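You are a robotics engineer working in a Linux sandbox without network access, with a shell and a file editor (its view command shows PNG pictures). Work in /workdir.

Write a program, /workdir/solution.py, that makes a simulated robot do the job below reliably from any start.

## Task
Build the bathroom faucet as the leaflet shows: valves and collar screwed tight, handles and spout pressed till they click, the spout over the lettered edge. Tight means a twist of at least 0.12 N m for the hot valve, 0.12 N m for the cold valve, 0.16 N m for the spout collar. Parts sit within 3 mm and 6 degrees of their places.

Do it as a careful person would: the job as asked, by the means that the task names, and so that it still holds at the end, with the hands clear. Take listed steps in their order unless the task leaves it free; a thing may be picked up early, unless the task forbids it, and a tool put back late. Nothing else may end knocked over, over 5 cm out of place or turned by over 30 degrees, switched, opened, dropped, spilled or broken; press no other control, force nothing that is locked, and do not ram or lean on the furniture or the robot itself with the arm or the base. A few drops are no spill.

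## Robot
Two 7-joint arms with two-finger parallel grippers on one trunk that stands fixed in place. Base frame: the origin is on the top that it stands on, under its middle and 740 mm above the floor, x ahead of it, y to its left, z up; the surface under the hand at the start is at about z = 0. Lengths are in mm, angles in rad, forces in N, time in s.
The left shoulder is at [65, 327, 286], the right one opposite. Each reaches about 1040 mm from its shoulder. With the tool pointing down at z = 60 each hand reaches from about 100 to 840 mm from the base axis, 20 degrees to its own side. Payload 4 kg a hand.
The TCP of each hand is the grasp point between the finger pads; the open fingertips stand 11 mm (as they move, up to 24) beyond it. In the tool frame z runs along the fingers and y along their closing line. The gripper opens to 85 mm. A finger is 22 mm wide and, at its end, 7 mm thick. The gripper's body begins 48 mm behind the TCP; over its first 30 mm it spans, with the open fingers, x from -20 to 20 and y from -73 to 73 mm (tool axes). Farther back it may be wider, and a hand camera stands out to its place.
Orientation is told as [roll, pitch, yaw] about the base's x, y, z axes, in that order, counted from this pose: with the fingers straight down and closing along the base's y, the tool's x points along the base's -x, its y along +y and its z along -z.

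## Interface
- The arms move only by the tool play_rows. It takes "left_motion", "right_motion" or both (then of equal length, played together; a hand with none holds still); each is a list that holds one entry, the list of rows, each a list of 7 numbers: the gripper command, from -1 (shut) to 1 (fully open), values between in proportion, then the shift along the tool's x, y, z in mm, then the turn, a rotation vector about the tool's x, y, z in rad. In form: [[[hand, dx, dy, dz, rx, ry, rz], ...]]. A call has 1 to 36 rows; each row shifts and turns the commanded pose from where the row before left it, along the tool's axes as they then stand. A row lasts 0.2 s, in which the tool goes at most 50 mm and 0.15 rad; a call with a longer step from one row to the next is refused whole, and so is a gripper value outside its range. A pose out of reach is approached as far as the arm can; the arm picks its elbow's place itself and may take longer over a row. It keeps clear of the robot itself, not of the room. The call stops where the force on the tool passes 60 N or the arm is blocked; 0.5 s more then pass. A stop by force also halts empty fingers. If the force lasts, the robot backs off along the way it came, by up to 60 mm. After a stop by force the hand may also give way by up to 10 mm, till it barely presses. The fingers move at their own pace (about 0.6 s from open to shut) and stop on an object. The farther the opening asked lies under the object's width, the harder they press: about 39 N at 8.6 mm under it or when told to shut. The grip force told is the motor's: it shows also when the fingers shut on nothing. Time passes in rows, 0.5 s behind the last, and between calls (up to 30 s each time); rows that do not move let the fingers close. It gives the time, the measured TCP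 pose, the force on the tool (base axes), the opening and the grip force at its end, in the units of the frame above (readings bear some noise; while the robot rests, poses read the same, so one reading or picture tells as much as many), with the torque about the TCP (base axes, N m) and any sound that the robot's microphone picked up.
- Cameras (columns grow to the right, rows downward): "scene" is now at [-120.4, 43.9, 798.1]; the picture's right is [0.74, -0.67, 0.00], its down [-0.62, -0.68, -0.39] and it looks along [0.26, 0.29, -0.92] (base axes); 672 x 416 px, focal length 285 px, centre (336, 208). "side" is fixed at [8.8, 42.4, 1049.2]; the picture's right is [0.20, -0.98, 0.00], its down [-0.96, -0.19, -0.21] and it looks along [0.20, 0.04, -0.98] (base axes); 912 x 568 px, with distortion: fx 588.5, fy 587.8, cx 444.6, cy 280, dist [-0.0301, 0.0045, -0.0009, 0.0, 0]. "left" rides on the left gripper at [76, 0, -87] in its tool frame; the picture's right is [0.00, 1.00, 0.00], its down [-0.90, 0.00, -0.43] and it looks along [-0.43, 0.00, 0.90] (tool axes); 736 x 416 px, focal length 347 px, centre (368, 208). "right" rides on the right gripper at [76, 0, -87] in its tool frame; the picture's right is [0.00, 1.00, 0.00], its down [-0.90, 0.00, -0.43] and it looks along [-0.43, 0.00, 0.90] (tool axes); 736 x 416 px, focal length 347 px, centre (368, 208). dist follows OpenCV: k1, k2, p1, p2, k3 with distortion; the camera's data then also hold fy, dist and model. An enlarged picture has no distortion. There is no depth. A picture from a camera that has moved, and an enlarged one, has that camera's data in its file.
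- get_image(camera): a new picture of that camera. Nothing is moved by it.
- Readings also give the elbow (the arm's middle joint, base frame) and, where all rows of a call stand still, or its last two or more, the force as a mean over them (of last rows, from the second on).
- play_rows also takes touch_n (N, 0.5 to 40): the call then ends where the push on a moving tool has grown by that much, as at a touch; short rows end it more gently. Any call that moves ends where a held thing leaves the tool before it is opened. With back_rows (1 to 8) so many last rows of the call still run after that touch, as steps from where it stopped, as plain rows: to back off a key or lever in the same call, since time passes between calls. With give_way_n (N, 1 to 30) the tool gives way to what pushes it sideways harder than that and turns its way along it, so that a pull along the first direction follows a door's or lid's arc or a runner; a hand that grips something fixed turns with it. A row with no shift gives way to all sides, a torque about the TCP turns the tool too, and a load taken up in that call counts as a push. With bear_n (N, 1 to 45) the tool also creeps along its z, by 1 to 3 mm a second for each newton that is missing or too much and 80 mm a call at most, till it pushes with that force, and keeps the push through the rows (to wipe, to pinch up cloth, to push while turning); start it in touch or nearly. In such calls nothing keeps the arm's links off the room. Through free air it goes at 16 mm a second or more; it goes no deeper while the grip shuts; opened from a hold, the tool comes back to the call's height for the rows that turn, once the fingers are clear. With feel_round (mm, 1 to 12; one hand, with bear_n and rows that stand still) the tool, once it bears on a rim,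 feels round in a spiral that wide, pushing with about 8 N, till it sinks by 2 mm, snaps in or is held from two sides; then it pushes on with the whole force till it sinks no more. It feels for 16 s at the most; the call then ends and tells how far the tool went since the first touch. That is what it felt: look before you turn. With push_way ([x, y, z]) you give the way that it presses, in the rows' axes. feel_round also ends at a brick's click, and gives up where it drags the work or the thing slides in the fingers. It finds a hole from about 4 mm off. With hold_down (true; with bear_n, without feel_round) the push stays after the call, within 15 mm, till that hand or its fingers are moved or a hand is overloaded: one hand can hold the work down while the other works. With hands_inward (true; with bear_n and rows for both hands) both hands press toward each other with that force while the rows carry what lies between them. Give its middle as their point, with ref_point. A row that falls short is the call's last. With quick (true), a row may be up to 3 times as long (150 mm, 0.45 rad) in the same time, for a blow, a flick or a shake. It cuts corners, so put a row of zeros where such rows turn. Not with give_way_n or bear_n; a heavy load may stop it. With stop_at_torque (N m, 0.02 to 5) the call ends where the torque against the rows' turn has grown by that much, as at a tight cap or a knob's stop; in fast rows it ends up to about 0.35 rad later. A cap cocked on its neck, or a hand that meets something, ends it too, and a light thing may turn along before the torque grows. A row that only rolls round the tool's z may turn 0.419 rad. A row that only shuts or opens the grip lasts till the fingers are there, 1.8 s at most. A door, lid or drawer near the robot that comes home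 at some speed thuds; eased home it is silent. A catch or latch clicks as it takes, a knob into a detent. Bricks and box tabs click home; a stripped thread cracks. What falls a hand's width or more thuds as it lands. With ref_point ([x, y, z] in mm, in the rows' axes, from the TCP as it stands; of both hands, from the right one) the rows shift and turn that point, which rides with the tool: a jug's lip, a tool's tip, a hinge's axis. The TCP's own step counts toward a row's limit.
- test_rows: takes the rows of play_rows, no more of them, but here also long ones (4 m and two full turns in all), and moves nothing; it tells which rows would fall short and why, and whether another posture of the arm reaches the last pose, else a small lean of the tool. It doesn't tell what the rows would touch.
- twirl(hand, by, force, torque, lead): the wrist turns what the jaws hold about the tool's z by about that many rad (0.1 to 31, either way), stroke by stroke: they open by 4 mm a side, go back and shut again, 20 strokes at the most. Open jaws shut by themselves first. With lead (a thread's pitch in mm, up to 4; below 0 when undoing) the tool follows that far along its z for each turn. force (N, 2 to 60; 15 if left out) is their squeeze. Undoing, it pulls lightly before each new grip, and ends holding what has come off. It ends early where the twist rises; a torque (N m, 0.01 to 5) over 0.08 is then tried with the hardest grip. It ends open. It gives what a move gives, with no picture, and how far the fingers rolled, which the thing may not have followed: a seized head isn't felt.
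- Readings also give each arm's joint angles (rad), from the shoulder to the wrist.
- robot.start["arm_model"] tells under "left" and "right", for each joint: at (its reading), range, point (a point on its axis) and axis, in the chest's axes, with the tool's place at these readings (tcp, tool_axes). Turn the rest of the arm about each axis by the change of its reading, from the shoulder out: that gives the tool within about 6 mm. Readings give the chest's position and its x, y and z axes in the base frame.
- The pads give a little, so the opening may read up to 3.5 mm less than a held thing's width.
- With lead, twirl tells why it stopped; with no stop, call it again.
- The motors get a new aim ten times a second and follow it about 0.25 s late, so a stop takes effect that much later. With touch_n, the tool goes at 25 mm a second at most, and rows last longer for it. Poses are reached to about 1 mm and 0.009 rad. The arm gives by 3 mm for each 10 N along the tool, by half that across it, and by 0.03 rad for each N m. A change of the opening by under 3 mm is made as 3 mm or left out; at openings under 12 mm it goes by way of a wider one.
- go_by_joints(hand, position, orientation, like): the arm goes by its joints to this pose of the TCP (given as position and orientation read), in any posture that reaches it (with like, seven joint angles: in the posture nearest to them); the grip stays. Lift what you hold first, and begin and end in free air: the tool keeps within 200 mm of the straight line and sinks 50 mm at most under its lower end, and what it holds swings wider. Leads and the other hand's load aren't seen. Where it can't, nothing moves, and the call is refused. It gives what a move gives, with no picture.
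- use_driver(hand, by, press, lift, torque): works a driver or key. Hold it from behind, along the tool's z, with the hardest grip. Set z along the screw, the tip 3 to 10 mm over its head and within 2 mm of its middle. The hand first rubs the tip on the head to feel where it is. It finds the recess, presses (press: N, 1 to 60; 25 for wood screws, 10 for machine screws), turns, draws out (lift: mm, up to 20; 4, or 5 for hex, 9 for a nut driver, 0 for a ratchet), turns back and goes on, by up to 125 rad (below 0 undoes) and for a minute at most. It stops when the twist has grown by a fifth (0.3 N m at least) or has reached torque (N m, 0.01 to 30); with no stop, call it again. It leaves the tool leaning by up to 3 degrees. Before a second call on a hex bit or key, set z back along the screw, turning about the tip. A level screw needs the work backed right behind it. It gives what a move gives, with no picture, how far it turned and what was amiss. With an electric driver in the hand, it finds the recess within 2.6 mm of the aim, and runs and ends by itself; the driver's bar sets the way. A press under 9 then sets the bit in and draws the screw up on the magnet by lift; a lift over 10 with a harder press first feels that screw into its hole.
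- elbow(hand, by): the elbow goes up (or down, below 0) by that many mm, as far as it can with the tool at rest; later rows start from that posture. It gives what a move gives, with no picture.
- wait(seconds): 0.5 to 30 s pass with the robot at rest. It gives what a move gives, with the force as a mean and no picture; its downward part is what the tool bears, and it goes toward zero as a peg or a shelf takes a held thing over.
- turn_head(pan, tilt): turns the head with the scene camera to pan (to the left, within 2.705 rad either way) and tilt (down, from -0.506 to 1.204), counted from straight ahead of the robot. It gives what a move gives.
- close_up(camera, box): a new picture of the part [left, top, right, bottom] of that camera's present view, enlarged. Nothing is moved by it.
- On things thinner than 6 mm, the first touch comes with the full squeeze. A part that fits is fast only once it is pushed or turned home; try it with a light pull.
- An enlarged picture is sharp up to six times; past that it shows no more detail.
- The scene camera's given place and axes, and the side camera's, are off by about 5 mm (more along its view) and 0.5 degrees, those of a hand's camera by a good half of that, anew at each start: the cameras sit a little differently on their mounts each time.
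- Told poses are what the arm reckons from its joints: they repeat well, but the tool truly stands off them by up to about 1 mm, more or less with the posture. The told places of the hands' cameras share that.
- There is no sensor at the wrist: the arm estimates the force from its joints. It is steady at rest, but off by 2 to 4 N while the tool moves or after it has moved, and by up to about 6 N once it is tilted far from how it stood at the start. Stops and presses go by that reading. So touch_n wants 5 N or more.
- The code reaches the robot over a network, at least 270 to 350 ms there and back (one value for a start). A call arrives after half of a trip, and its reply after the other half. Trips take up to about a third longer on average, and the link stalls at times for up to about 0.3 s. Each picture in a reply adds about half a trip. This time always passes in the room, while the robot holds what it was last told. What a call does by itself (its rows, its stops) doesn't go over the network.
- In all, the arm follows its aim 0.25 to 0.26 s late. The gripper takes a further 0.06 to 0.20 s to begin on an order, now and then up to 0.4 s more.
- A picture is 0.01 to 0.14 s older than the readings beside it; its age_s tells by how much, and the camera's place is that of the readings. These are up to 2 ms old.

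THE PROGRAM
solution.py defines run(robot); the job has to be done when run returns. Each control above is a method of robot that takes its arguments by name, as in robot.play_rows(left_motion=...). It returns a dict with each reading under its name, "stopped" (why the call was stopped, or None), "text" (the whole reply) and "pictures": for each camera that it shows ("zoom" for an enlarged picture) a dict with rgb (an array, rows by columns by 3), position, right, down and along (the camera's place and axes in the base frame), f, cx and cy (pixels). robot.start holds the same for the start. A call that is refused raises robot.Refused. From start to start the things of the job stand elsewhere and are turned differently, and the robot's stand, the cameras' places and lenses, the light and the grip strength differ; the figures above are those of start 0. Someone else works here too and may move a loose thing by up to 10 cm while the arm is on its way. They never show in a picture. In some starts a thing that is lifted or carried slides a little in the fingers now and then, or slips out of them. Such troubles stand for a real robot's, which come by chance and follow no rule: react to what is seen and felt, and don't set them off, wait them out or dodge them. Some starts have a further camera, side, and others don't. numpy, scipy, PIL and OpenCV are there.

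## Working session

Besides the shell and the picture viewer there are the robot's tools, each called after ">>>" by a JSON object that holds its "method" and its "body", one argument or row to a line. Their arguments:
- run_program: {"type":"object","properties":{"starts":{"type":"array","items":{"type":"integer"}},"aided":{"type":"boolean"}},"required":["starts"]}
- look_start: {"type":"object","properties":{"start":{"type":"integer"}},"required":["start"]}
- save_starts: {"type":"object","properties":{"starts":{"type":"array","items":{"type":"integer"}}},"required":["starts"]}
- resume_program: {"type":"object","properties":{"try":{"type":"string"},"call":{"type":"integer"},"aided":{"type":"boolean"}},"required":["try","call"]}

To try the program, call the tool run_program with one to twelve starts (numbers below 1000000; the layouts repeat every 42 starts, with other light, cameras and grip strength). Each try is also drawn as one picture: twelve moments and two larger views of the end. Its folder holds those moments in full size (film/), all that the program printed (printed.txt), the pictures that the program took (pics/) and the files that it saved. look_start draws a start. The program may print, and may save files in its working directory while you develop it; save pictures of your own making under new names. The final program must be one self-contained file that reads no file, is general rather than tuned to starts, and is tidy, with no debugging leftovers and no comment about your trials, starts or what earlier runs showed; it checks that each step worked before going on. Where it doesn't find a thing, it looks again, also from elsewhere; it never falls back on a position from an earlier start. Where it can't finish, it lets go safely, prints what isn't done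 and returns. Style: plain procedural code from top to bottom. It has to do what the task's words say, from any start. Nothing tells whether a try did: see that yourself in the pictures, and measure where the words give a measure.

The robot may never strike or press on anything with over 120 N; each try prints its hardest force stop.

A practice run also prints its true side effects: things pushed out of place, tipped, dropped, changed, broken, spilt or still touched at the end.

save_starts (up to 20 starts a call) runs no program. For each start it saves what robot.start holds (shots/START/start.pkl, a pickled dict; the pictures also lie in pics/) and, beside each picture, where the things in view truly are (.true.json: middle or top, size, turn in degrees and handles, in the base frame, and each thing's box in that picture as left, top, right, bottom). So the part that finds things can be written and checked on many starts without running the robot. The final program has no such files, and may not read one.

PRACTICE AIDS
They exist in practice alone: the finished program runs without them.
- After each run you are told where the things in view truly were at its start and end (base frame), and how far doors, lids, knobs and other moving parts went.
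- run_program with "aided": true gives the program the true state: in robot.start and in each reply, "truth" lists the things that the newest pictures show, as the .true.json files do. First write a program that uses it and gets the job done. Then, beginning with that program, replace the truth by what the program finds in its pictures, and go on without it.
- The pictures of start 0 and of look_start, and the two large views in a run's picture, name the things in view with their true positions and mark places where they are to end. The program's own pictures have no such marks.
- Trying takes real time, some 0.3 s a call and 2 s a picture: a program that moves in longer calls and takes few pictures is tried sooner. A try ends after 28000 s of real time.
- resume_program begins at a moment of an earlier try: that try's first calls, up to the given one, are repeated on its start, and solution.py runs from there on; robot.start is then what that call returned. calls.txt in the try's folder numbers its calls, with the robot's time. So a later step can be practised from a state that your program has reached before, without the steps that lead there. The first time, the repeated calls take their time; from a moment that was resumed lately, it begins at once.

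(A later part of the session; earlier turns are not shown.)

>>> {"method": "run_program", "body": {
  "starts": [81,82,83,85,87,88,91,98,108,116,122,126]
}}

```text
start 81: the program ran to its end; ended at 1012 s after 383 calls; force stops 0; side effects: none; picture: runs/040_start81/film.png
truly, at the start (base frame, mm): valve cover middle [493.0, 271.0, 19.0], turned 124.0 degrees; valve cover middle [159.0, 315.0, 19.0], turned -61.0 degrees; plug rod middle [363.0, -159.0, 41.0], turned -96.0 degrees; hot valve middle [304.0, 558.0, 12.0], turned -19.0 degrees; hot faucet handle middle [455.0, 37.0, 13.0], turned 66.0 degrees; cold valve middle [156.0, 128.0, 12.0], turned 70.0 degrees; cold faucet handle middle [207.0, 64.0, 13.0], turned 147.0 degrees; spout collar middle [346.0, 420.0, 13.0], turned 53.0 degrees; faucet spout middle [336.0, -81.0, 80.0], turned -96.0 degrees; spout block middle [367.0, -119.0, 17.0], turned -96.0 degrees; leaflet middle [648.0, 130.0, 133.0], turned -94.0 degrees; valve block middle [262.0, 415.0, 10.0], turned -90.0 degrees
truly, at the end (base frame, mm): valve cover middle [303.0, 255.0, 57.0], turned 125.0 degrees; valve cover middle [303.0, 105.0, 57.0], turned -60.0 degrees; plug rod middle [340.0, 181.0, 74.0], turned -66.0 degrees; hot valve middle [302.0, 255.0, 66.0], turned -149.0 degrees; hot faucet handle middle [302.0, 255.0, 90.0], turned 96.0 degrees; cold valve middle [302.0, 105.0, 66.0], turned 75.0 degrees; cold faucet handle middle [302.0, 105.0, 90.0], turned 132.0 degrees; spout collar middle [302.0, 180.0, 52.0], turned 9.0 degrees; faucet spout middle [268.0, 180.0, 111.0], turned -90.0 degrees
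The faucet is built.

start 82: the program ran to its end; ended at 1097 s after 415 calls; force stops 0; side effects: none; picture: runs/040_start82/film.png
truly, at the start (base frame, mm): valve cover middle [199.0, 59.0, 19.0], turned 15.0 degrees; valve cover middle [366.0, 315.0, 19.0], turned 167.0 degrees; plug rod middle [329.0, -256.0, 41.0], turned -73.0 degrees; hot valve middle [545.0, 375.0, 12.0], turned 101.0 degrees; hot faucet handle middle [181.0, 216.0, 13.0], turned 164.0 degrees; cold valve middle [285.0, 485.0, 12.0], turned -64.0 degrees; cold faucet handle middle [228.0, -90.0, 13.0], turned -150.0 degrees; spout collar middle [464.0, 76.0, 13.0], turned 167.0 degrees; faucet spout middle [273.0, -194.0, 80.0], turned -73.0 degrees; leaflet middle [623.0, 68.0, 133.0], turned -96.0 degrees; spout block middle [318.0, -217.0, 17.0], turned -73.0 degrees; valve block middle [262.0, 315.0, 10.0], turned -90.0 degrees
truly, at the end (base frame, mm): valve cover middle [302.0, 155.0, 57.0], turned 0.0 degrees; valve cover middle [302.0, 5.0, 57.0], turned 167.0 degrees; plug rod middle [340.0, 80.0, 74.0], turned -29.0 degrees; hot valve middle [302.0, 155.0, 66.0], turned 90.0 degrees; hot faucet handle middle [302.0, 155.0, 90.0], turned 149.0 degrees; cold valve middle [302.0, 5.0, 66.0], turned -118.0 degrees; cold faucet handle middle [302.0, 5.0, 90.0], turned -135.0 degrees; spout collar middle [302.0, 80.0, 52.0], turned -176.0 degrees; faucet spout middle [268.0, 79.0, 111.0], turned -89.0 degrees
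The faucet is built.

start 83: the program ran to its end; ended at 1124 s after 426 calls; force stops 0; side effects: none; picture: runs/040_start83/film.png
truly, at the start (base frame, mm): valve cover middle [466.0, -139.0, 19.0], turned -35.0 degrees; valve cover middle [355.0, -221.0, 19.0], turned -154.0 degrees; plug rod middle [720.0, -36.0, 41.0], turned 24.0 degrees; hot valve middle [479.0, 79.0, 12.0], turned 123.0 degrees; hot faucet handle middle [585.0, 65.0, 13.0], turned 87.0 degrees; cold valve middle [319.0, -72.0, 12.0], turned -161.0 degrees; cold faucet handle middle [789.0, -226.0, 13.0], turned -83.0 degrees; spout collar middle [270.0, -189.0, 13.0], turned -6.0 degrees; faucet spout middle [665.0, -99.0, 80.0], turned 24.0 degrees; leaflet middle [446.0, 291.0, 133.0], turned 1.0 degrees; spout block middle [683.0, -53.0, 17.0], turned 24.0 degrees; valve block middle [235.0, -88.0, 10.0], turned 0.0 degrees
truly, at the end (base frame, mm): valve cover middle [395.0, -48.0, 57.0], turned -4.0 degrees; valve cover middle [546.0, -49.0, 57.0], turned -141.0 degrees; plug rod middle [470.0, -10.0, 74.0], turned 39.0 degrees; hot valve middle [395.0, -48.0, 66.0], turned 120.0 degrees; hot faucet handle middle [395.0, -48.0, 90.0], turned 72.0 degrees; cold valve middle [545.0, -48.0, 66.0], turned 180.0 degrees; cold faucet handle middle [545.0, -48.0, 90.0], turned -39.0 degrees; spout collar middle [470.0, -48.0, 52.0], turned 41.0 degrees; faucet spout middle [470.0, -82.0, 111.0], turned 0.0 degrees
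The faucet is built.

start 85: the program ran to its end; ended at 1063 s after 400 calls; force stops 0; side effects: none; picture: runs/040_start85/film.png
truly, at the start (base frame, mm): valve cover middle [129.0, 128.0, 19.0], turned 120.0 degrees; valve cover middle [443.0, 292.0, 19.0], turned -29.0 degrees; plug rod middle [446.0, -174.0, 41.0], turned -70.0 degrees; hot valve middle [426.0, 358.0, 12.0], turned -94.0 degrees; hot faucet handle middle [386.0, 117.0, 13.0], turned -105.0 degrees; cold valve middle [150.0, 286.0, 12.0], turned -23.0 degrees; cold faucet handle middle [150.0, -107.0, 13.0], turned -143.0 degrees; spout collar middle [410.0, 211.0, 13.0], turned 176.0 degrees; faucet spout middle [387.0, -115.0, 80.0], turned -70.0 degrees; spout block middle [433.0, -136.0, 17.0], turned -70.0 degrees; leaflet middle [657.0, 17.0, 133.0], turned -89.0 degrees; valve block middle [262.0, 315.0, 10.0], turned -90.0 degrees
truly, at the end (base frame, mm): valve cover middle [303.0, 5.0, 57.0], turned 105.0 degrees; valve cover middle [302.0, 155.0, 57.0], turned -59.0 degrees; plug rod middle [339.0, 81.0, 74.0], turned -101.0 degrees; hot valve middle [302.0, 155.0, 66.0], turned -134.0 degrees; hot faucet handle middle [302.0, 155.0, 90.0], turned -120.0 degrees; cold valve middle [302.0, 5.0, 66.0], turned -71.0 degrees; cold faucet handle middle [302.0, 5.0, 90.0], turned -128.0 degrees; spout collar middle [302.0, 80.0, 52.0], turned 178.0 degrees; faucet spout middle [268.0, 79.0, 111.0], turned -89.0 degrees
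The faucet is built.

start 87: the program ran to its end; ended at 1088 s after 418 calls; force stops 0; side effects: none; picture: runs/040_start87/film.png
truly, at the start (base frame, mm): valve cover middle [141.0, 129.0, 19.0], turned -169.0 degrees; valve cover middle [221.0, 76.0, 19.0], turned 176.0 degrees; plug rod middle [658.0, -24.0, 41.0], turned -22.0 degrees; hot valve middle [271.0, -180.0, 12.0], turned -2.0 degrees; hot faucet handle middle [381.0, 131.0, 13.0], turned 160.0 degrees; cold valve middle [65.0, 105.0, 12.0], turned -32.0 degrees; cold faucet handle middle [741.0, -164.0, 13.0], turned -138.0 degrees; spout collar middle [137.0, -15.0, 13.0], turned 57.0 degrees; faucet spout middle [575.0, -29.0, 80.0], turned -22.0 degrees; leaflet middle [446.0, 295.0, 133.0], turned -7.0 degrees; spout block middle [621.0, -9.0, 17.0], turned -22.0 degrees
truly, at the end (base frame, mm): valve cover middle [445.0, -48.0, 57.0], turned 146.0 degrees; valve cover middle [295.0, -48.0, 57.0], turned 146.0 degrees; plug rod middle [370.0, -10.0, 74.0], turned -22.0 degrees; hot valve middle [295.0, -48.0, 66.0], turned -60.0 degrees; hot faucet handle middle [295.0, -48.0, 90.0], turned 146.0 degrees; cold valve middle [445.0, -48.0, 66.0], turned -149.0 degrees; cold faucet handle middle [445.0, -48.0, 90.0], turned -122.0 degrees; spout collar middle [370.0, -48.0, 52.0], turned 58.0 degrees; faucet spout middle [370.0, -82.0, 111.0], turned 0.0 degrees
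The faucet is built.

start 88: the program ran to its end; ended at 4613 s after 1521 calls; force stops 0; side effects: none; picture: runs/040_start88/film.png
truly, at the start (base frame, mm): valve cover middle [435.0, 84.0, 19.0], turned 12.0 degrees; valve cover middle [193.0, 123.0, 19.0], turned 151.0 degrees; plug rod middle [762.0, -9.0, 41.0], turned -18.0 degrees; hot valve middle [591.0, 108.0, 12.0], turned -64.0 degrees; hot faucet handle middle [447.0, -189.0, 13.0], turned -56.0 degrees; cold valve middle [221.0, 42.0, 12.0], turned -2.0 degrees; cold faucet handle middle [737.0, -193.0, 13.0], turned -73.0 degrees; spout collar middle [372.0, -179.0, 13.0], turned -160.0 degrees; faucet spout middle [679.0, -20.0, 80.0], turned -18.0 degrees; leaflet middle [578.0, 264.0, 133.0], turned 4.0 degrees; valve block middle [235.0, -88.0, 10.0], turned 0.0 degrees; spout block middle [723.0, 3.0, 17.0], turned -18.0 degrees
truly, at the end (base frame, mm): valve cover middle [435.0, 84.0, 19.0], turned 12.0 degrees; valve cover middle [193.0, 123.0, 19.0], turned 151.0 degrees; plug rod middle [762.0, -9.0, 41.0], turned -18.0 degrees; hot valve middle [395.0, -48.0, 66.0], turned -134.0 degrees; hot faucet handle middle [447.0, -189.0, 13.0], turned -56.0 degrees; cold valve middle [545.0, -48.0, 66.0], turned 1.0 degrees; cold faucet handle middle [737.0, -193.0, 13.0], turned -73.0 degrees; spout collar middle [372.0, -179.0, 13.0], turned -160.0 degrees; faucet spout middle [679.0, -20.0, 80.0], turned -18.0 degrees
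Stopped: the collar could not be fitted (the collar is not to be found). Not done: collar, first cover, second cover, hot handle, cold handle, rod, spout.

start 91: the program ran to its end; ended at 1128 s after 420 calls; force stops 0; side effects: none; picture: runs/040_start91/film.png
truly, at the start (base frame, mm): valve cover middle [409.0, 234.0, 19.0], turned 23.0 degrees; valve cover middle [479.0, -39.0, 19.0], turned 165.0 degrees; plug rod middle [316.0, -217.0, 41.0], turned -107.0 degrees; hot valve middle [419.0, 154.0, 12.0], turned 33.0 degrees; hot faucet handle middle [155.0, -55.0, 13.0], turned 164.0 degrees; cold valve middle [374.0, 52.0, 19.0], turned -88.0 degrees; cold faucet handle middle [208.0, 155.0, 13.0], turned -168.0 degrees; spout collar middle [153.0, 373.0, 13.0], turned 66.0 degrees; faucet spout middle [304.0, -135.0, 80.0], turned -107.0 degrees; leaflet middle [643.0, 113.0, 133.0], turned -96.0 degrees; spout block middle [328.0, -179.0, 17.0], turned -107.0 degrees; valve block middle [262.0, 315.0, 10.0], turned -90.0 degrees
truly, at the end (base frame, mm): valve cover middle [302.0, 5.0, 57.0], turned 23.0 degrees; valve cover middle [302.0, 155.0, 57.0], turned -165.0 degrees; plug rod middle [340.0, 80.0, 74.0], turned -107.0 degrees; hot valve middle [302.0, 155.0, 66.0], turned 91.0 degrees; hot faucet handle middle [302.0, 155.0, 90.0], turned -165.0 degrees; cold valve middle [302.0, 5.0, 66.0], turned -118.0 degrees; cold faucet handle middle [302.0, 5.0, 90.0], turned 177.0 degrees; spout collar middle [302.0, 80.0, 52.0], turned 53.0 degrees; faucet spout middle [268.0, 80.0, 111.0], turned -90.0 degrees
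The faucet is built.

start 98: the program ran to its end; ended at 1015 s after 386 calls; force stops 0; side effects: none; picture: runs/040_start98/film.png
truly, at the start (base frame, mm): valve cover middle [74.0, 222.0, 19.0], turned -65.0 degrees; valve cover middle [164.0, 76.0, 19.0], turned -136.0 degrees; plug rod middle [290.0, -304.0, 41.0], turned -83.0 degrees; hot valve middle [388.0, 135.0, 12.0], turned 4.0 degrees; hot faucet handle middle [165.0, -171.0, 13.0], turned -122.0 degrees; cold valve middle [221.0, -58.0, 12.0], turned 173.0 degrees; cold faucet handle middle [415.0, -84.0, 13.0], turned -150.0 degrees; spout collar middle [430.0, -7.0, 13.0], turned 60.0 degrees; faucet spout middle [245.0, -234.0, 80.0], turned -83.0 degrees; leaflet middle [625.0, 26.0, 133.0], turned -78.0 degrees; valve block middle [262.0, 215.0, 10.0], turned -90.0 degrees; spout block middle [285.0, -264.0, 17.0], turned -83.0 degrees
truly, at the end (base frame, mm): valve cover middle [302.0, -95.0, 57.0], turned 115.0 degrees; valve cover middle [302.0, 56.0, 57.0], turned -151.0 degrees; plug rod middle [340.0, -20.0, 74.0], turned -8.0 degrees; hot valve middle [302.0, 55.0, 66.0], turned 61.0 degrees; hot faucet handle middle [302.0, 55.0, 90.0], turned -77.0 degrees; cold valve middle [302.0, -95.0, 66.0], turned 32.0 degrees; cold faucet handle middle [302.0, -95.0, 90.0], turned -165.0 degrees; spout collar middle [302.0, -20.0, 52.0], turned 45.0 degrees; faucet spout middle [268.0, -20.0, 111.0], turned -90.0 degrees
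The faucet is built.

start 108: the program ran to its end; ended at 1198 s after 438 calls; force stops 0; side effects: none; picture: runs/040_start108/film.png
truly, at the start (base frame, mm): valve cover middle [293.0, 265.0, 19.0], turned 161.0 degrees; valve cover middle [244.0, 524.0, 19.0], turned -132.0 degrees; plug rod middle [283.0, -27.0, 41.0], turned -118.0 degrees; hot valve middle [315.0, 345.0, 12.0], turned -106.0 degrees; hot faucet handle middle [113.0, 195.0, 13.0], turned -121.0 degrees; cold valve middle [389.0, 246.0, 12.0], turned -62.0 degrees; cold faucet handle middle [132.0, -127.0, 13.0], turned 15.0 degrees; spout collar middle [358.0, 459.0, 13.0], turned -69.0 degrees; faucet spout middle [287.0, 56.0, 80.0], turned -118.0 degrees; spout block middle [302.0, 8.0, 17.0], turned -118.0 degrees; leaflet middle [554.0, 241.0, 133.0], turned -91.0 degrees
truly, at the end (base frame, mm): valve cover middle [203.0, 255.0, 57.0], turned 161.0 degrees; valve cover middle [202.0, 105.0, 57.0], turned 92.0 degrees; plug rod middle [240.0, 180.0, 74.0], turned -88.0 degrees; hot valve middle [202.0, 255.0, 66.0], turned -136.0 degrees; hot faucet handle middle [202.0, 255.0, 90.0], turned -137.0 degrees; cold valve middle [202.0, 105.0, 66.0], turned 76.0 degrees; cold faucet handle middle [202.0, 105.0, 90.0], turned 15.0 degrees; spout collar middle [202.0, 180.0, 52.0], turned -114.0 degrees; faucet spout middle [168.0, 180.0, 111.0], turned -90.0 degrees
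The faucet is built.

start 116: the program ran to its end; ended at 1072 s after 398 calls; force stops 0; side effects: none; picture: runs/040_start116/film.png
truly, at the start (base frame, mm): valve cover middle [57.0, 159.0, 19.0], turned 145.0 degrees; valve cover middle [127.0, 43.0, 19.0], turned -127.0 degrees; plug rod middle [385.0, -316.0, 41.0], turned -73.0 degrees; hot valve middle [421.0, -93.0, 12.0], turned 163.0 degrees; hot faucet handle middle [167.0, -107.0, 13.0], turned -44.0 degrees; cold valve middle [429.0, 247.0, 12.0], turned 158.0 degrees; cold faucet handle middle [30.0, -175.0, 13.0], turned -9.0 degrees; spout collar middle [383.0, 119.0, 13.0], turned 156.0 degrees; faucet spout middle [329.0, -254.0, 80.0], turned -73.0 degrees; leaflet middle [617.0, 24.0, 133.0], turned -82.0 degrees; spout block middle [374.0, -278.0, 17.0], turned -73.0 degrees; valve block middle [262.0, 215.0, 10.0], turned -90.0 degrees
truly, at the end (base frame, mm): valve cover middle [301.0, -95.0, 57.0], turned 101.0 degrees; valve cover middle [302.0, 55.0, 57.0], turned -143.0 degrees; plug rod middle [340.0, -20.0, 74.0], turned -29.0 degrees; hot valve middle [302.0, 55.0, 66.0], turned 152.0 degrees; hot faucet handle middle [302.0, 55.0, 90.0], turned -14.0 degrees; cold valve middle [302.0, -95.0, 66.0], turned 106.0 degrees; cold faucet handle middle [302.0, -95.0, 90.0], turned 20.0 degrees; spout collar middle [302.0, -20.0, 52.0], turned 126.0 degrees; faucet spout middle [268.0, -19.0, 111.0], turned -91.0 degrees
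The faucet is built.

start 122: the program ran to its end; ended at 1248 s after 460 calls; force stops 0; side effects: none; picture: runs/040_start122/film.png
truly, at the start (base frame, mm): valve cover middle [346.0, 168.0, 19.0], turned 82.0 degrees; valve cover middle [62.0, 211.0, 19.0], turned -45.0 degrees; plug rod middle [386.0, -373.0, 41.0], turned -60.0 degrees; hot valve middle [357.0, 16.0, 12.0], turned 19.0 degrees; hot faucet handle middle [90.0, -175.0, 13.0], turned -61.0 degrees; cold valve middle [342.0, -65.0, 12.0], turned 20.0 degrees; cold faucet handle middle [405.0, -170.0, 13.0], turned -90.0 degrees; spout collar middle [292.0, 331.0, 13.0], turned -61.0 degrees; faucet spout middle [317.0, -326.0, 80.0], turned -60.0 degrees; leaflet middle [574.0, -51.0, 133.0], turned -88.0 degrees; spout block middle [365.0, -339.0, 17.0], turned -60.0 degrees
truly, at the end (base frame, mm): valve cover middle [252.0, 6.0, 57.0], turned 82.0 degrees; valve cover middle [252.0, -146.0, 57.0], turned 17.0 degrees; plug rod middle [290.0, -70.0, 74.0], turned 41.0 degrees; hot valve middle [252.0, 5.0, 66.0], turned 46.0 degrees; hot faucet handle middle [252.0, 5.0, 90.0], turned -30.0 degrees; cold valve middle [252.0, -145.0, 66.0], turned -45.0 degrees; cold faucet handle middle [252.0, -145.0, 90.0], turned -90.0 degrees; spout collar middle [252.0, -70.0, 52.0], turned -77.0 degrees; faucet spout middle [218.0, -70.0, 111.0], turned -91.0 degrees
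The faucet is built.

start 126: the program ran to its end; ended at 1130 s after 419 calls; force stops 0; side effects: none; picture: runs/040_start126/film.png
truly, at the start (base frame, mm): valve cover middle [117.0, 139.0, 19.0], turned -64.0 degrees; valve cover middle [291.0, 535.0, 19.0], turned -70.0 degrees; plug rod middle [270.0, -76.0, 41.0], turned -79.0 degrees; hot valve middle [363.0, 355.0, 12.0], turned -28.0 degrees; hot faucet handle middle [166.0, -127.0, 13.0], turned -179.0 degrees; cold valve middle [171.0, 555.0, 12.0], turned -134.0 degrees; cold faucet handle middle [334.0, 183.0, 13.0], turned 41.0 degrees; spout collar middle [282.0, 412.0, 13.0], turned 43.0 degrees; faucet spout middle [221.0, -9.0, 80.0], turned -79.0 degrees; leaflet middle [528.0, 207.0, 133.0], turned -90.0 degrees; spout block middle [263.0, -37.0, 17.0], turned -79.0 degrees
truly, at the end (base frame, mm): valve cover middle [202.0, 306.0, 57.0], turned -79.0 degrees; valve cover middle [202.0, 155.0, 57.0], turned -146.0 degrees; plug rod middle [240.0, 230.0, 74.0], turned -50.0 degrees; hot valve middle [202.0, 305.0, 66.0], turned -149.0 degrees; hot faucet handle middle [202.0, 305.0, 90.0], turned -149.0 degrees; cold valve middle [202.0, 155.0, 66.0], turned -133.0 degrees; cold faucet handle middle [202.0, 155.0, 90.0], turned 56.0 degrees; spout collar middle [202.0, 230.0, 52.0], turned -1.0 degrees; faucet spout middle [168.0, 231.0, 111.0], turned -91.0 degrees
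The faucet is built.
```

View /workdir/runs/040_start88/film.png

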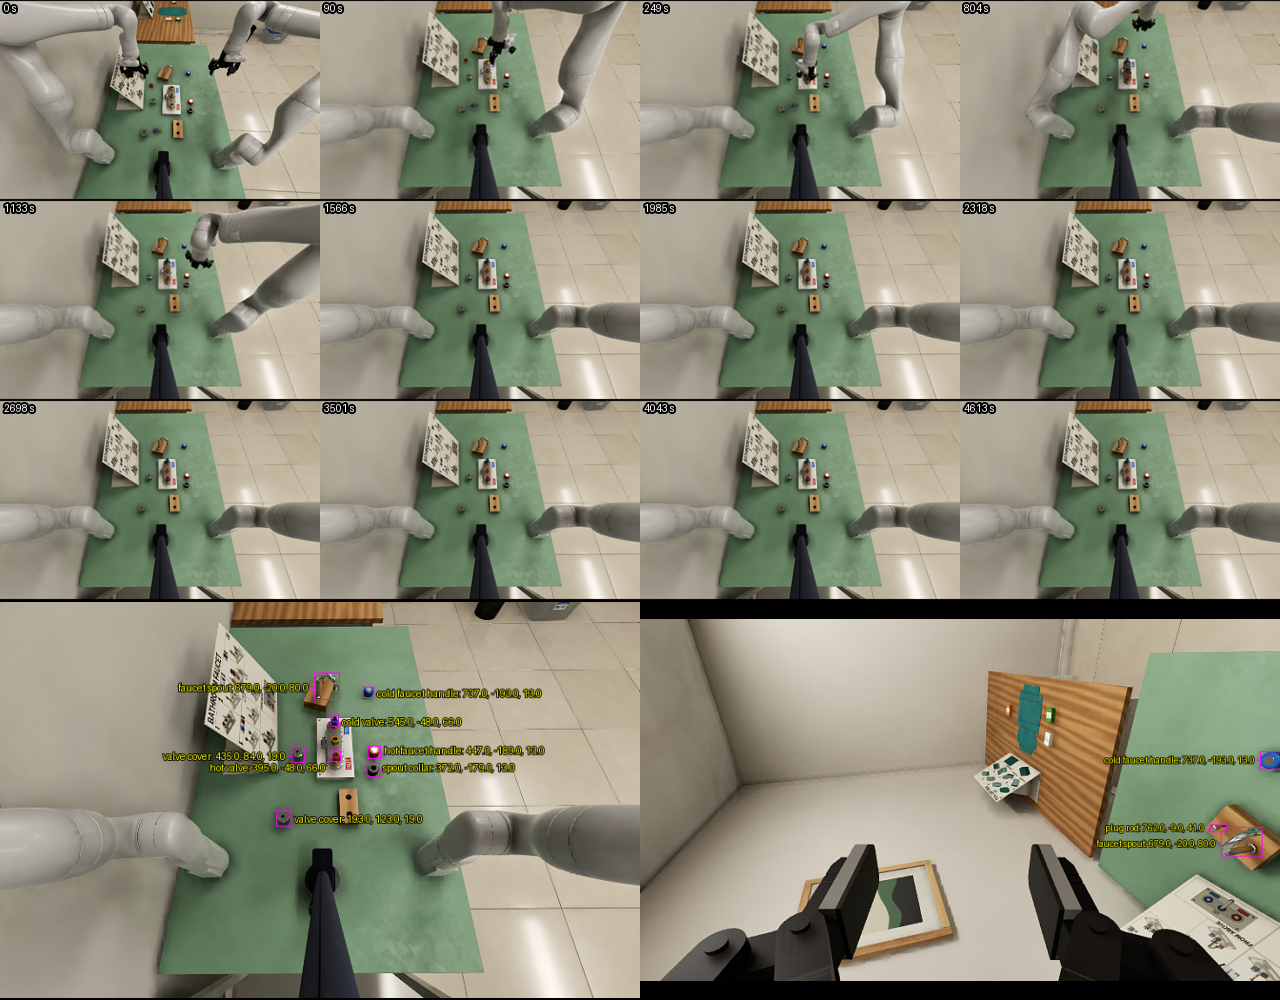

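```bash
cd /workdir; cp -r src /tmp/src_040; ls runs/040_start88; ls runs/040_start88/pics | wc -l; sed -n 700,1120p solution.py
```

```text
calls.txt
film
film.png
pics
printed.txt
solution.py
1484

def bars(kind):
    """A thing's round bars: colour, points and tangents along the middle, radius."""
    found = [(colour, *line((x, y, z0), (x, y, z1)), r) for colour, x, y, z0, z1, r in WALLS.get(kind, ())]
    return found + [("grey", *ring(BEND_MIDDLE, BEND_RADIUS, (X, Z), math.pi, 3), 7.9)] * (kind == "spout")


@functools.cache
def edges(kind, rough=False):
    """Points, tangents and offsets of a thing's edges; the side of a bar is offset from its middle."""
    curves = [ring((x, y, z), r) for x, y, z, r in RIMS.get(kind, ())]
    if kind == "plate":
        curves += oblong(-56, -36, 50, 100, 18.2) + oblong(-56, -36, -100, -50, 18.2)
        curves += oblong(-65, 65, -130, 130, 17, 1.5) * rough
    if kind == "valve":
        corners = [rot(Z * k * math.pi / 3) @ X * HEX_CORNER for k in range(6)]
        curves += [line(corners[k - 1] + Z * z, corners[k] + Z * z, 3) for k in range(6) for z in (12, 28)]
        curves += [line(corner + Z * 12, corner + Z * 28, 3) for corner in corners]
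    if kind.endswith("block"):
        _, _, _, top, hx, hy, _ = SOLIDS[kind][0]
        curves += oblong(-hx, hx, -hy, hy, top)
    if kind == "leaflet":
        slope = rot(Y * (LEAFLET_LEAN - math.pi / 2)).T
        curves += [(points @ slope, along @ slope) for points, along in oblong(0, 297, -210, 210, 0, 8)]
    curves = [(points, along, 0 * points[:, :1]) for points, along in curves]
    curves += [(points, along, 0 * points[:, :1] + side) for colour, points, along, r in bars(kind)
               for side in (r, -r) if (kind, colour) != ("valve", "tint")]
    return [np.vstack(part)[::1 + rough * sum(map(len, part)) // 70] for part in zip(*curves)]


def outline(kind, eye):
    """Points and tangents along a thing's edges in its own frame, as seen from the eye."""
    points, along, offset = edges(kind)
    across = unit(np.cross(along, eye - points))
    toward = np.cross(across, along)
    share = np.minimum(np.abs(offset) / np.maximum(((eye - points) * toward).sum(1, keepdims=True), 1), 0.9)
    return points + np.abs(offset) * share * toward + offset * np.sqrt(1 - share ** 2) * across, along


def unhidden(points, eye, solids):
    """Which points the eye sees past the solids."""
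    steps = np.array([1.2, 2.5, 4.5, 7, 10, 14, 19, 25, 32, 40, 50, 62, 76, 92])[:, None, None]
    return distance(solids, points + steps * unit(eye - points)).min(0) > -0.45


def finger_solids(tool, width):
    tip = fingertip(width)
    return placed(tool, [(0, s * (width / 2 + dy), tip - z0, tip - z1, hx, hy, 0) for s in (1, -1)
                         for dy, z0, z1, hx, hy in ((3.7, 40, 0, 12, 4.2), (14, 75, 36, 19, 15))])


def find_edges(view, points, tangents, reach):
    """For each model point: the nearest edge across its curve, the normal there, a weight, and pixels per mm."""
    pixels = project(view, points)
    along = unit(project(view, points + 0.2 * tangents) - pixels)
    normal = along[:, ::-1] * (1, -1)
    scale = view.f / np.maximum((points - view.pose[:3, 3]) @ view.pose[:3, 2], 1)
    most = int(np.clip(reach * np.median(scale), 3, 80)) + 1
    steps = np.arange(-most - 1, most + 2)
    profile = 0
    for aside in (-1.5, 0, 1.5):
        at = (pixels[:, None] + steps[:, None] * normal[:, None] + aside * along[:, None]).astype(np.float32)
        profile = profile + cv2.remap(view.soft, at, None, cv2.INTER_LINEAR, borderMode=cv2.BORDER_REPLICATE) / 3
    slope = np.linalg.norm(profile[:, 2:] - profile[:, :-2], axis=2) / 2
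    peaks = (slope[:, 1:-1] >= slope[:, 2:]) & (slope[:, 1:-1] >= slope[:, :-2])
    merit = peaks * np.sqrt(slope[:, 1:-1]) * np.exp(-0.5 * (steps[2:-2] / (0.7 * most)) ** 2)
    best, each = merit.argmax(1) + 1, np.arange(len(points))
    a, b, c = slope[each, best - 1], slope[each, best], slope[each, best + 1]
    offset = np.clip(steps[1:-1][best] + 0.5 * (a - c) / np.minimum(a - 2 * b + c, -1e-6), -most, most)
    weight = in_picture(view, pixels) * (merit.max(1) > 0) * np.clip((b - 1.5) / 5, 0, 1)
    return pixels + normal * offset[:, None], normal, weight, scale


def nudge(x):
    return frame(x[:3], rot(x[3:6]))


def fit(name, views, pose, spread, reaches=(3, 2, 1.2, 0.8, 0.5), screens=(), mount_spread=None):
    """Lay a thing's outline on the edges in the views.

    The pose may change by about `spread` (shift along and turn about the base axes); with mount_spread the
    camera may move on its mount too.  Gives the pose, the share of the outline that lies on edges, and the
    camera's move."""
    kind = kind_of(name)
    spread = np.r_[spread, np.zeros(6) if mount_spread is None else mount_spread]
    free, x = np.flatnonzero(spread), np.zeros(12)
    pivot = middle_of(name, pose)

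    def state(x):
        return (moved(turned(pose, x[3:6], pivot), x[:3]),
                [SimpleNamespace(**{**vars(view), "pose": view.pose @ nudge(x[6:])}) for view in views])

    def misses(x):
        now, cameras = state(x)
        return np.concatenate([((project(camera, apply(now, points)) - at) * normal).sum(1) / scale
                               for camera, (points, at, normal, _, scale) in zip(cameras, matches)])

    for reach in reaches:
        now, cameras = state(x)
        matches, whole = [], 0
        for camera in cameras:
            eye = camera.pose[:3, 3]
            points, tangents = outline(kind, apply(inverse(now), eye))
            at = apply(now, points)
            seen = unhidden(at, eye, solids_of(name, now))
            whole += seen.sum()
            seen &= unhidden(at, eye, screens) & (look_up(camera, camera.clear, project(camera, at))[1] > 0)
            seen[0] |= not seen.any()
            points, tangents = points[seen], tangents[seen]
            matches.append((points, *find_edges(camera, apply(now, points), tangents @ now[:3, :3].T, reach)))
        miss, sure = misses(x), np.concatenate([match[3] for match in matches])
        slopes = np.stack([(misses(x + 1e-3 * spread[k] * np.eye(12)[k]) - miss) * 1e3 for k in free], 1)
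        step = np.zeros(len(free))
        for tight in (1, 0.6, 0.4, 0.3, 0.3):
            weight = sure / (1 + ((miss + slopes @ step) / (tight * reach)) ** 2) ** 2 / (0.4 * reach + 0.3) ** 2
            step = -np.linalg.solve(slopes.T @ (slopes * weight[:, None]) + np.eye(len(free)),
                                    slopes.T @ (weight * miss) + x[free] / spread[free])
        x[free] += step * spread[free]
    close = np.abs(miss + slopes @ step) < 0.3 + 0.25 / np.concatenate([match[4] for match in matches])
    return SimpleNamespace(pose=state(x)[0], match=(close * sure).sum() / max(len(sure), 0.6 * whole),
                           mount=nudge(x[6:]))


# ---------------------------------------------------------------- finding things in a picture

def ramp(x, low, high):
    return np.clip((x - low) / (high - low), 0, 1)


def colour_map(view, colour):
    """How well each pixel fits a colour, from 0 to 1."""
    if colour not in view.maps:
        hue, saturation, value = cv2.split(cv2.cvtColor(view.soft, cv2.COLOR_RGB2HSV))
        red, green, blue = cv2.split(view.soft + 4)
        table = ramp(1 - (red + blue) / (2 * green), 0.06, 0.13)
        plain = (1 - table) * ramp(saturation, 0.5, 0.35)
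        if colour in HUES:
            middle, width = HUES[colour]
            fits = ramp(np.abs((hue - middle + 180) % 360 - 180), width + 4, width - 4) * ramp(saturation, 0.24, 0.36)
        elif colour == "table":
            fits = table * (hue > 70) * (hue < 175) * (saturation < 0.5)
        elif colour == "black":
            fits = np.maximum(ramp(value, 45, 30), plain * ramp(value, 120, 80))
        else:
            fits = plain * ramp(value, 35, 60)
        view.maps[colour] = fits
    return view.maps[colour]


def edge_field(view, blur):
    """The doubled direction of the edges near each pixel, of length 1 where there is one clear edge."""
    blur = 1.3 ** round(math.log(max(blur, 0.8), 1.3))
    if blur not in view.maps:
        soft = cv2.GaussianBlur(view.soft, (0, 0), 0.35 * blur)
        gx, gy = (cv2.Sobel(soft, -1, k, 1 - k) / 8 for k in (1, 0))
        xx, yy, xy = (cv2.GaussianBlur(g.sum(2), (0, 0), 0.7 * blur) for g in (gx * gx, gy * gy, gx * gy))
        view.maps[blur] = np.dstack([yy - xx, -2 * xy]) / (xx + yy + 40 / blur ** 1.3)[..., None]
    return view.maps[blur]


def cover_up(view, solids, outlined=()):
    """Note which pixels are not taken up by the solids, nor by the edges of the outlined ones."""
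    view.clear = np.ones(view.rgb.shape[:2], np.uint8)
    a = (np.arange(12)[:, None] + 0.5) * math.pi / 6
    around = np.c_[np.cos(a), np.sin(a)]
    for k, (pose, (hx, hy, hz, r)) in enumerate([*solids, *outlined]):
        rim = np.sign(around) * (hx - r, hy - r) + r * around
        points = apply(pose, [[(x, y, z) for x, y in rim] for z in np.linspace(-hz, hz, 7)])
        depth, pixels = (points - view.pose[:3, 3]) @ view.pose[:3, 2], project(view, points).astype(np.int32)
        if k < len(solids) and (depth > 15).sum() > 2:
            cv2.fillConvexPoly(view.clear, cv2.convexHull(pixels[depth > 15]), 0)
        elif depth.min() > 15:
            cv2.polylines(view.clear, pixels[::6], True, 0, round(view.f * (4 / depth.mean() + 0.006)))
    return view


def look_up(view, image, pixels):
    """The image's values at the pixels, and which of them are in clear sight."""
    x, y = (np.clip(pixels[..., k] + 0.5, 0, n - 1).astype(int) for k, n in enumerate(view.clear.shape[::-1]))
    return image[y, x], view.clear[y, x] * in_picture(view, pixels, 1)


@functools.cache
def patches(name):
    """Coloured points on a thing: colour, points, the axes of their faces or bars, radius of the bar."""
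    kind = kind_of(name)
    found = [(colour, ring((x, y, z), r, step=99)[0][::2], np.tile(Z * way, (6, 1)), 0)
             for colour, x, y, z, r, way in FACES.get(kind, ())]
    found += [(colour, points[1::2], along[1::2], r) for colour, points, along, r in bars(kind)]
    tint = "red" if name.startswith("hot") else "blue"
    return [(tint if colour == "tint" else colour, *rest) for colour, *rest in found]


def upper_patches(name, poses):
    """For each patch: its colour, its points at each pose, and which of them face up."""
    for colour, points, axes, radius in patches(name):
        rise = poses[:, 2, :3] @ axes.T
        at = poses[:, None, :3, 3] + points @ poses[:, :3, :3].transpose(0, 2, 1) + 0.8 * radius * Z
        yield colour, at, np.abs(rise) < 0.6 if radius else rise > 0.6


def colour_score(name, view, poses):
    """How well the colours of the upper faces fit, for each pose; it falls where much is out of sight."""
    sums = {}
    for colour, at, upper in upper_patches(name, poses):
        fits, seen = look_up(view, colour_map(view, colour), project(view, at))
        sums[colour] = sums.get(colour, 0) + np.array([fits * seen * upper, seen * upper, upper]).sum(2)
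    fits, seen, upper = np.array(list(sums.values())).transpose(1, 0, 2)
    return (fits / np.maximum(seen, 0.6 * upper + 1e-6)).sum(0) / np.maximum((upper > 0).sum(0), 1)


def edge_fits(name, view, poses, grain, curves=None):
    """For each pose and point of the outline: how well the edges run along it, whether it is seen, its pixel."""
    points, along, offset = curves or edges(kind_of(name), True)
    seen = (inverse(view.pose) @ poses).transpose(0, 2, 1)
    points, along = seen[:, None, 3, :3] + points @ seen[:, :3, :3], along @ seen[:, :3, :3]
    depth = np.maximum(points[..., 2:], 1)
    along = unit(along[..., :2] - along[..., 2:] * points[..., :2] / depth)
    pixels = view.middle + view.f * (points[..., :2] + offset * along[..., ::-1] * (1, -1)) / depth
    field, seen = look_up(view, edge_field(view, 0.6 * grain * view.f / np.median(depth)), pixels)
    x, y = along.transpose(2, 0, 1)
    return (field[..., 0] * (x * x - y * y) + field[..., 1] * 2 * x * y) * seen, seen, pixels


def edge_score(name, view, poses, grain, curves=None):
    fits, seen, _ = edge_fits(name, view, poses, grain, curves)
    return fits.sum(1) / np.maximum(seen.sum(1), 0.7 * seen.shape[1])


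def attitudes(name, toppled):
    """Poses over the origin in which the thing is set out, and those in which it may lie after a fall."""
    kind = kind_of(name)
    headings = [flat(0, 0, a) for a in np.arange(GRAINS[kind][1]) * 2 * math.pi / GRAINS[kind][1]]
    if kind not in GRIPS:
        return headings
    grip = GRIPS[kind]
    middle, on_side = frame((0, 0, -grip.height)), frame((0, 0, grip.width / 2 - (kind == "valve") * 1.7))
    if kind == "spout":
        rolls = [frame((0, 0, 10.5), rot(X * a)) @ middle for a in (math.pi / 2, -math.pi / 2)]
        return [turn @ pose for turn in headings for pose in [frame(Z * 5)] + rolls * toppled]
    lying = [turn @ on_side @ frame(axes=rot(Y * (math.pi / 2 - 0.08 * (kind == "rod")))) @ middle for turn in headings]
    if kind == "valve":
        rolls = [flat(0, 0, a) for a in (0, 0.35, 0.7)]
        leaning = [turn @ frame(Z * 16, rot(Y * 1.12)) @ middle @ roll for turn in headings for roll in rolls]
        return rolls * toppled + lying + leaning
    if kind == "rod":
        return [frame(Z * 4)] + lying * toppled
    return [np.eye(4)] + ([frame(Z * SOLIDS[kind][0][3], rot(X * math.pi))] + lying) * toppled


def guesses(name, view, within):
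    """Poses at which the thing's colours fit the picture; `within` tells at which points it may be."""
    grain, found, spots = GRAINS[kind_of(name)][0], [], {}
    eye, supports = view.pose[:3, 3], things_about([*PARTS, "leaflet", "wall"])
    for level, pose in itertools.product(LEVELS if name in S.toppled else [0], attitudes(name, name in S.toppled)):
        pose = moved(pose, Z * level)
        colour, at = next((c, at[upper]) for c, at, upper in upper_patches(name, pose[None]) if upper.any())
        anchor = at[len(at) // 2]
        key = colour, round(anchor[2]), level
        if key not in spots:
            step = max(1, int(0.5 * grain * view.f / max(eye[2], 100)))
            fits = cv2.dilate(colour_map(view, colour), np.ones((2 * step + 1,) * 2)) * view.clear
            ways = rays(view, np.argwhere(fits[::step, ::step] > 0.5)[:, ::-1] * step)
            ways = ways[ways[:, 2] < -0.3]
            points = eye + ways * (anchor[2] - eye[2]) / ways[:, 2:]
            points = grain * np.unique((points[:, :2] / grain).round(), axis=0)
            under = np.c_[points, np.full(len(points), level)]
            spots[key] = points[within(under) & ((distance(supports, under) < 12) | (level == 0))]
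        poses = np.tile(pose, (len(spots[key]), 1, 1))
        poses[:, :2, 3] += spots[key] - anchor[:2]
        if 0.2 < pose[2, 2] < 0.8:
            poses = poses[distance(supports, poses[:, :3, 3] + 36 * pose[:3, 2] - 10 * Z) < 6]
        fits = colour_score(name, view, poses) * possible(name, poses)
        found.append((poses[fits > 0.55], fits[fits > 0.55]))
    poses, fits = (np.concatenate(part) for part in zip(*found))
    best = np.argsort(-fits)[:12000]
    return poses[best], fits[best]


def shortlist(name, poses, scores, count, apart):
    """The best poses that differ from each other."""
    marks = np.array([(0, 0, 0), (0, 0, 30), (0, 30 * (name not in ROUND), 0)])
    marks = poses[:, None, :3, 3] + marks @ poses[:, :3, :3].transpose(0, 2, 1)
    chosen = []
    while len(chosen) < count and len(scores) and scores.max() > 0.1:
        chosen.append(poses[scores.argmax()])
        scores = scores * (np.abs(marks - marks[scores.argmax()]).max((1, 2)) > apart)
    return chosen


def shown_edges(name, view, pose, screens=()):
    """The edges that neither the thing itself nor the screens hide at this pose."""
    kind, eye = kind_of(name), view.pose[:3, 3]
    if kind == "plate":
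        return edges(kind, True)
    if kind in ("rod", "spout") and pose[2, 2] > 0.9 and "spout block" in S.things:
        screens = [*screens, *solids_of("spout block", S.things["spout block"])]
    points = apply(pose, outline(kind, apply(inverse(pose), eye))[0])
    seen = unhidden(points, eye, [*solids_of(name, pose), *screens])
    seen[0] |= not seen.any()
    return [part[seen][::1 + seen.sum() // 110] for part in edges(kind)]


def nudged(pose, steps, pivot):
    """The pose after each of the steps: a shift, and a turn about the pivot."""
    changes = np.tile(np.eye(4), (len(steps), 1, 1))
    changes[:, :3, :3] = Rotation.from_rotvec(steps[:, 3:]).as_matrix()
    changes[:, :3, 3] = pivot + steps[:, :3]
    return changes @ moved(pose, -pivot)


def shake(name, view, pose, spread, grain):
    """Improve a rough pose by trying many near it, ever closer; it rises along the line of sight."""
    curves, pivot = shown_edges(name, view, pose), middle_of(name, pose)
    sight = view.pose[:3, 3] - pivot
    slope = sight / sight[2] - Z
    mean, spread = np.zeros(6), np.array(spread, float)
    for blur in (1.3, 1, 0.8, 0.6, 0.5):
        steps = mean + spread * S.random.normal(size=(150, 6)) * (np.arange(150) > 0)[:, None]
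        poses = nudged(pose, steps + steps[:, 2:3] * np.r_[slope, 0, 0, 0], pivot)
        scores = edge_score(name, view, poses, blur * grain, curves) * colour_score(name, view, poses)
        best = steps[np.argsort(-scores)[:10]]
        mean, spread = best.mean(0), 0.7 * best.std(0) + 0.25 * spread
    return poses[scores.argmax()]


def judge(name, view, found):
    """Give a fit its quality, from 0 to 1, by its edges and colours.

    A stout part needs edges on all sides, and a lying rod the same ground on both."""
    kind, poses = kind_of(name), found.pose[None]
    curves = shown_edges(name, view, found.pose)
    fits, seen, pixels = (part[0] for part in edge_fits(name, view, poses, 0.5 * GRAINS[kind][0], curves))
    found.colour, found.edge = colour_score(name, view, poses)[0], fits.sum() / max(seen.sum(), 0.7 * len(seen))
    found.quality = (found.match + found.edge) / 2 * ramp(found.colour, 0.35, 0.85)
    if kind in GRIPS and GRIPS[kind].stands:
        side = (np.arctan2(*(pixels - (pixels.min(0) + pixels.max(0)) / 2).T) // (math.pi / 4)).astype(int) % 8
        sides = sorted(fits[side == k].sum() / seen[side == k].sum() for k in range(8) if seen[side == k].sum() > 1)
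        found.quality *= len(sides) > 3 and ramp(np.mean(sides[:len(sides) // 2]), 0, 0.35)
    if kind == "rod" and found.pose[2, 2] < 0.9:
        stem, aside = apply(found.pose, line(Z * 5, Z * 50)[0]), 9 * unit(np.cross(found.pose[:3, 2], Z))
        ground = colour_map(view, "table")
        one, two = (look_up(view, ground, project(view, stem + s * aside))[0].mean() for s in (1, -1))
        found.quality *= ramp(abs(one - two), 0.7, 0.3)
    return found


def settle(name, view, pose):
    """Fit a rough pose to the picture: resting flat if that fits, else also raised or leaning."""
    grain, headings = GRAINS[kind_of(name)]
    turn = (name not in ROUND or "valve" in name or abs(pose[2, 2]) < 0.95) * 3 / headings
    screens, fits = things_about([name, "wall"]), []
    for rise, tilt in [(0, 0), (3, 0.2), (10, 0.25)][:3 if name in S.toppled else 2 if "valve" in name[-5:] else 1]:
        spread = np.array([grain, grain, rise + 0.5, tilt, tilt, turn])
        rough = shake(name, view, pose, spread, grain)
        found = judge(name, view, fit(name, [view], rough, spread, (0.6 * grain, 1.2, 0.8, 0.5), screens))
        if rise:
            found.quality -= 0.3 * tilt + ((load_balls(name, found.pose) @ (0, 0, 1, -0.9)).min() < -5)
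        fits.append(found)
        if found.quality > 0.55:
            break
    return max(fits, key=lambda found: found.quality)


def track(name, view, pose, spread, pivot, screens=()):
    """The best fit near a known pose, by the edges alone: glare may wash out the colours."""
    poses = nudged(pose, S.random.normal(size=(8000, 6)) * spread * S.random.uniform(0.2, 1.3, (8000, 1)), pivot)
    scores = edge_score(name, view, poses, 0.9, shown_edges(name, view, pose, screens))
    spread = np.minimum(spread, (1.5, 1.5, 2.5, 0.04, 0.04, 0.03))
    fits = [fit(name, [view], each, spread, (1, 0.8, 0.6, 0.5, 0.4), screens)
            for each in [pose] + shortlist(name, poses, scores, 12, 2)]
    return max(fits, key=lambda found: found.match + 0.04 * (found is fits[0]))


def spot(name, view, within):
    """The best fit of the thing in the picture, clear of the other things, or None."""
    tall = [s for thing in ("leaflet", "spout") if thing != name and thing in S.things
            for s in solids_of(thing, S.things[thing])]
    cover_up(view, view.hiding + tall)
    if name in S.toppled:
        # Lying parts are easily mistaken for lines of the plate and the leaflet.
        labels, slabs = (placed(S.things["plate"], solids) for solids in (LABELS, SOLIDS["plate"][:3]))
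        cover_up(view, view.hiding + tall + labels, slabs + labels + tall[:1])
    poses, scores = guesses(name, view, within)
    grain = GRAINS[kind_of(name)][0]
    for k in range(0, len(poses), 3000):
        scores[k:k + 3000] *= edge_score(name, view, poses[k:k + 3000], grain)
    count = 6 if name in S.toppled else 3
    fits = [settle(name, view, pose) for pose in shortlist(name, poses, scores, count, 3 * grain)]
    return max((f for f in fits if possible(name, f.pose[None])[0]), key=lambda found: found.quality, default=None)


def misses_at(name, poses):
    """How often the part was sought in vain at each pose."""
    middles = middle_of(name, poses)
    return sum(np.linalg.norm(middles - place, axis=-1) < 20 for thing, place in S.misses if thing == name)


def possible(name, poses):
    """Which poses are not taken by another thing; rod and spout stand only in their block."""
    others = things_about([name, "wall"] + (["plate", *BLOCKS] if name in PARTS else list(PARTS)))
    free = distance(others, middle_of(name, poses)) > 7
    if name in PARTS:
        fixed = solids_of("plate", S.things["plate"]) + trunk_solids()
        free &= distance(fixed, middle_of(name, poses)) > GRIPS[kind_of(name)].width / 2 - 5
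    free &= misses_at(name, poses) < 2
    if name in ("rod", "spout") and "spout block" in S.things:
        foot = np.abs(apply(inverse(S.things["spout block"]), poses[:, :3, 3]))
        free &= (np.linalg.norm(foot - BLOCK_HOLE, axis=1) < 18) | (poses[:, 2, 2] < 0.9)
    if name == "leaflet":
        free &= poses[:, :3, 0] @ S.things["plate"][:3, 0] > 0.93
    return free


# ---------------------------------------------------------------- choosing grasps and rests

def backed(pose, by=HOVER):
    return pose @ frame((0, 0, -by))


def seat(name, height):
```

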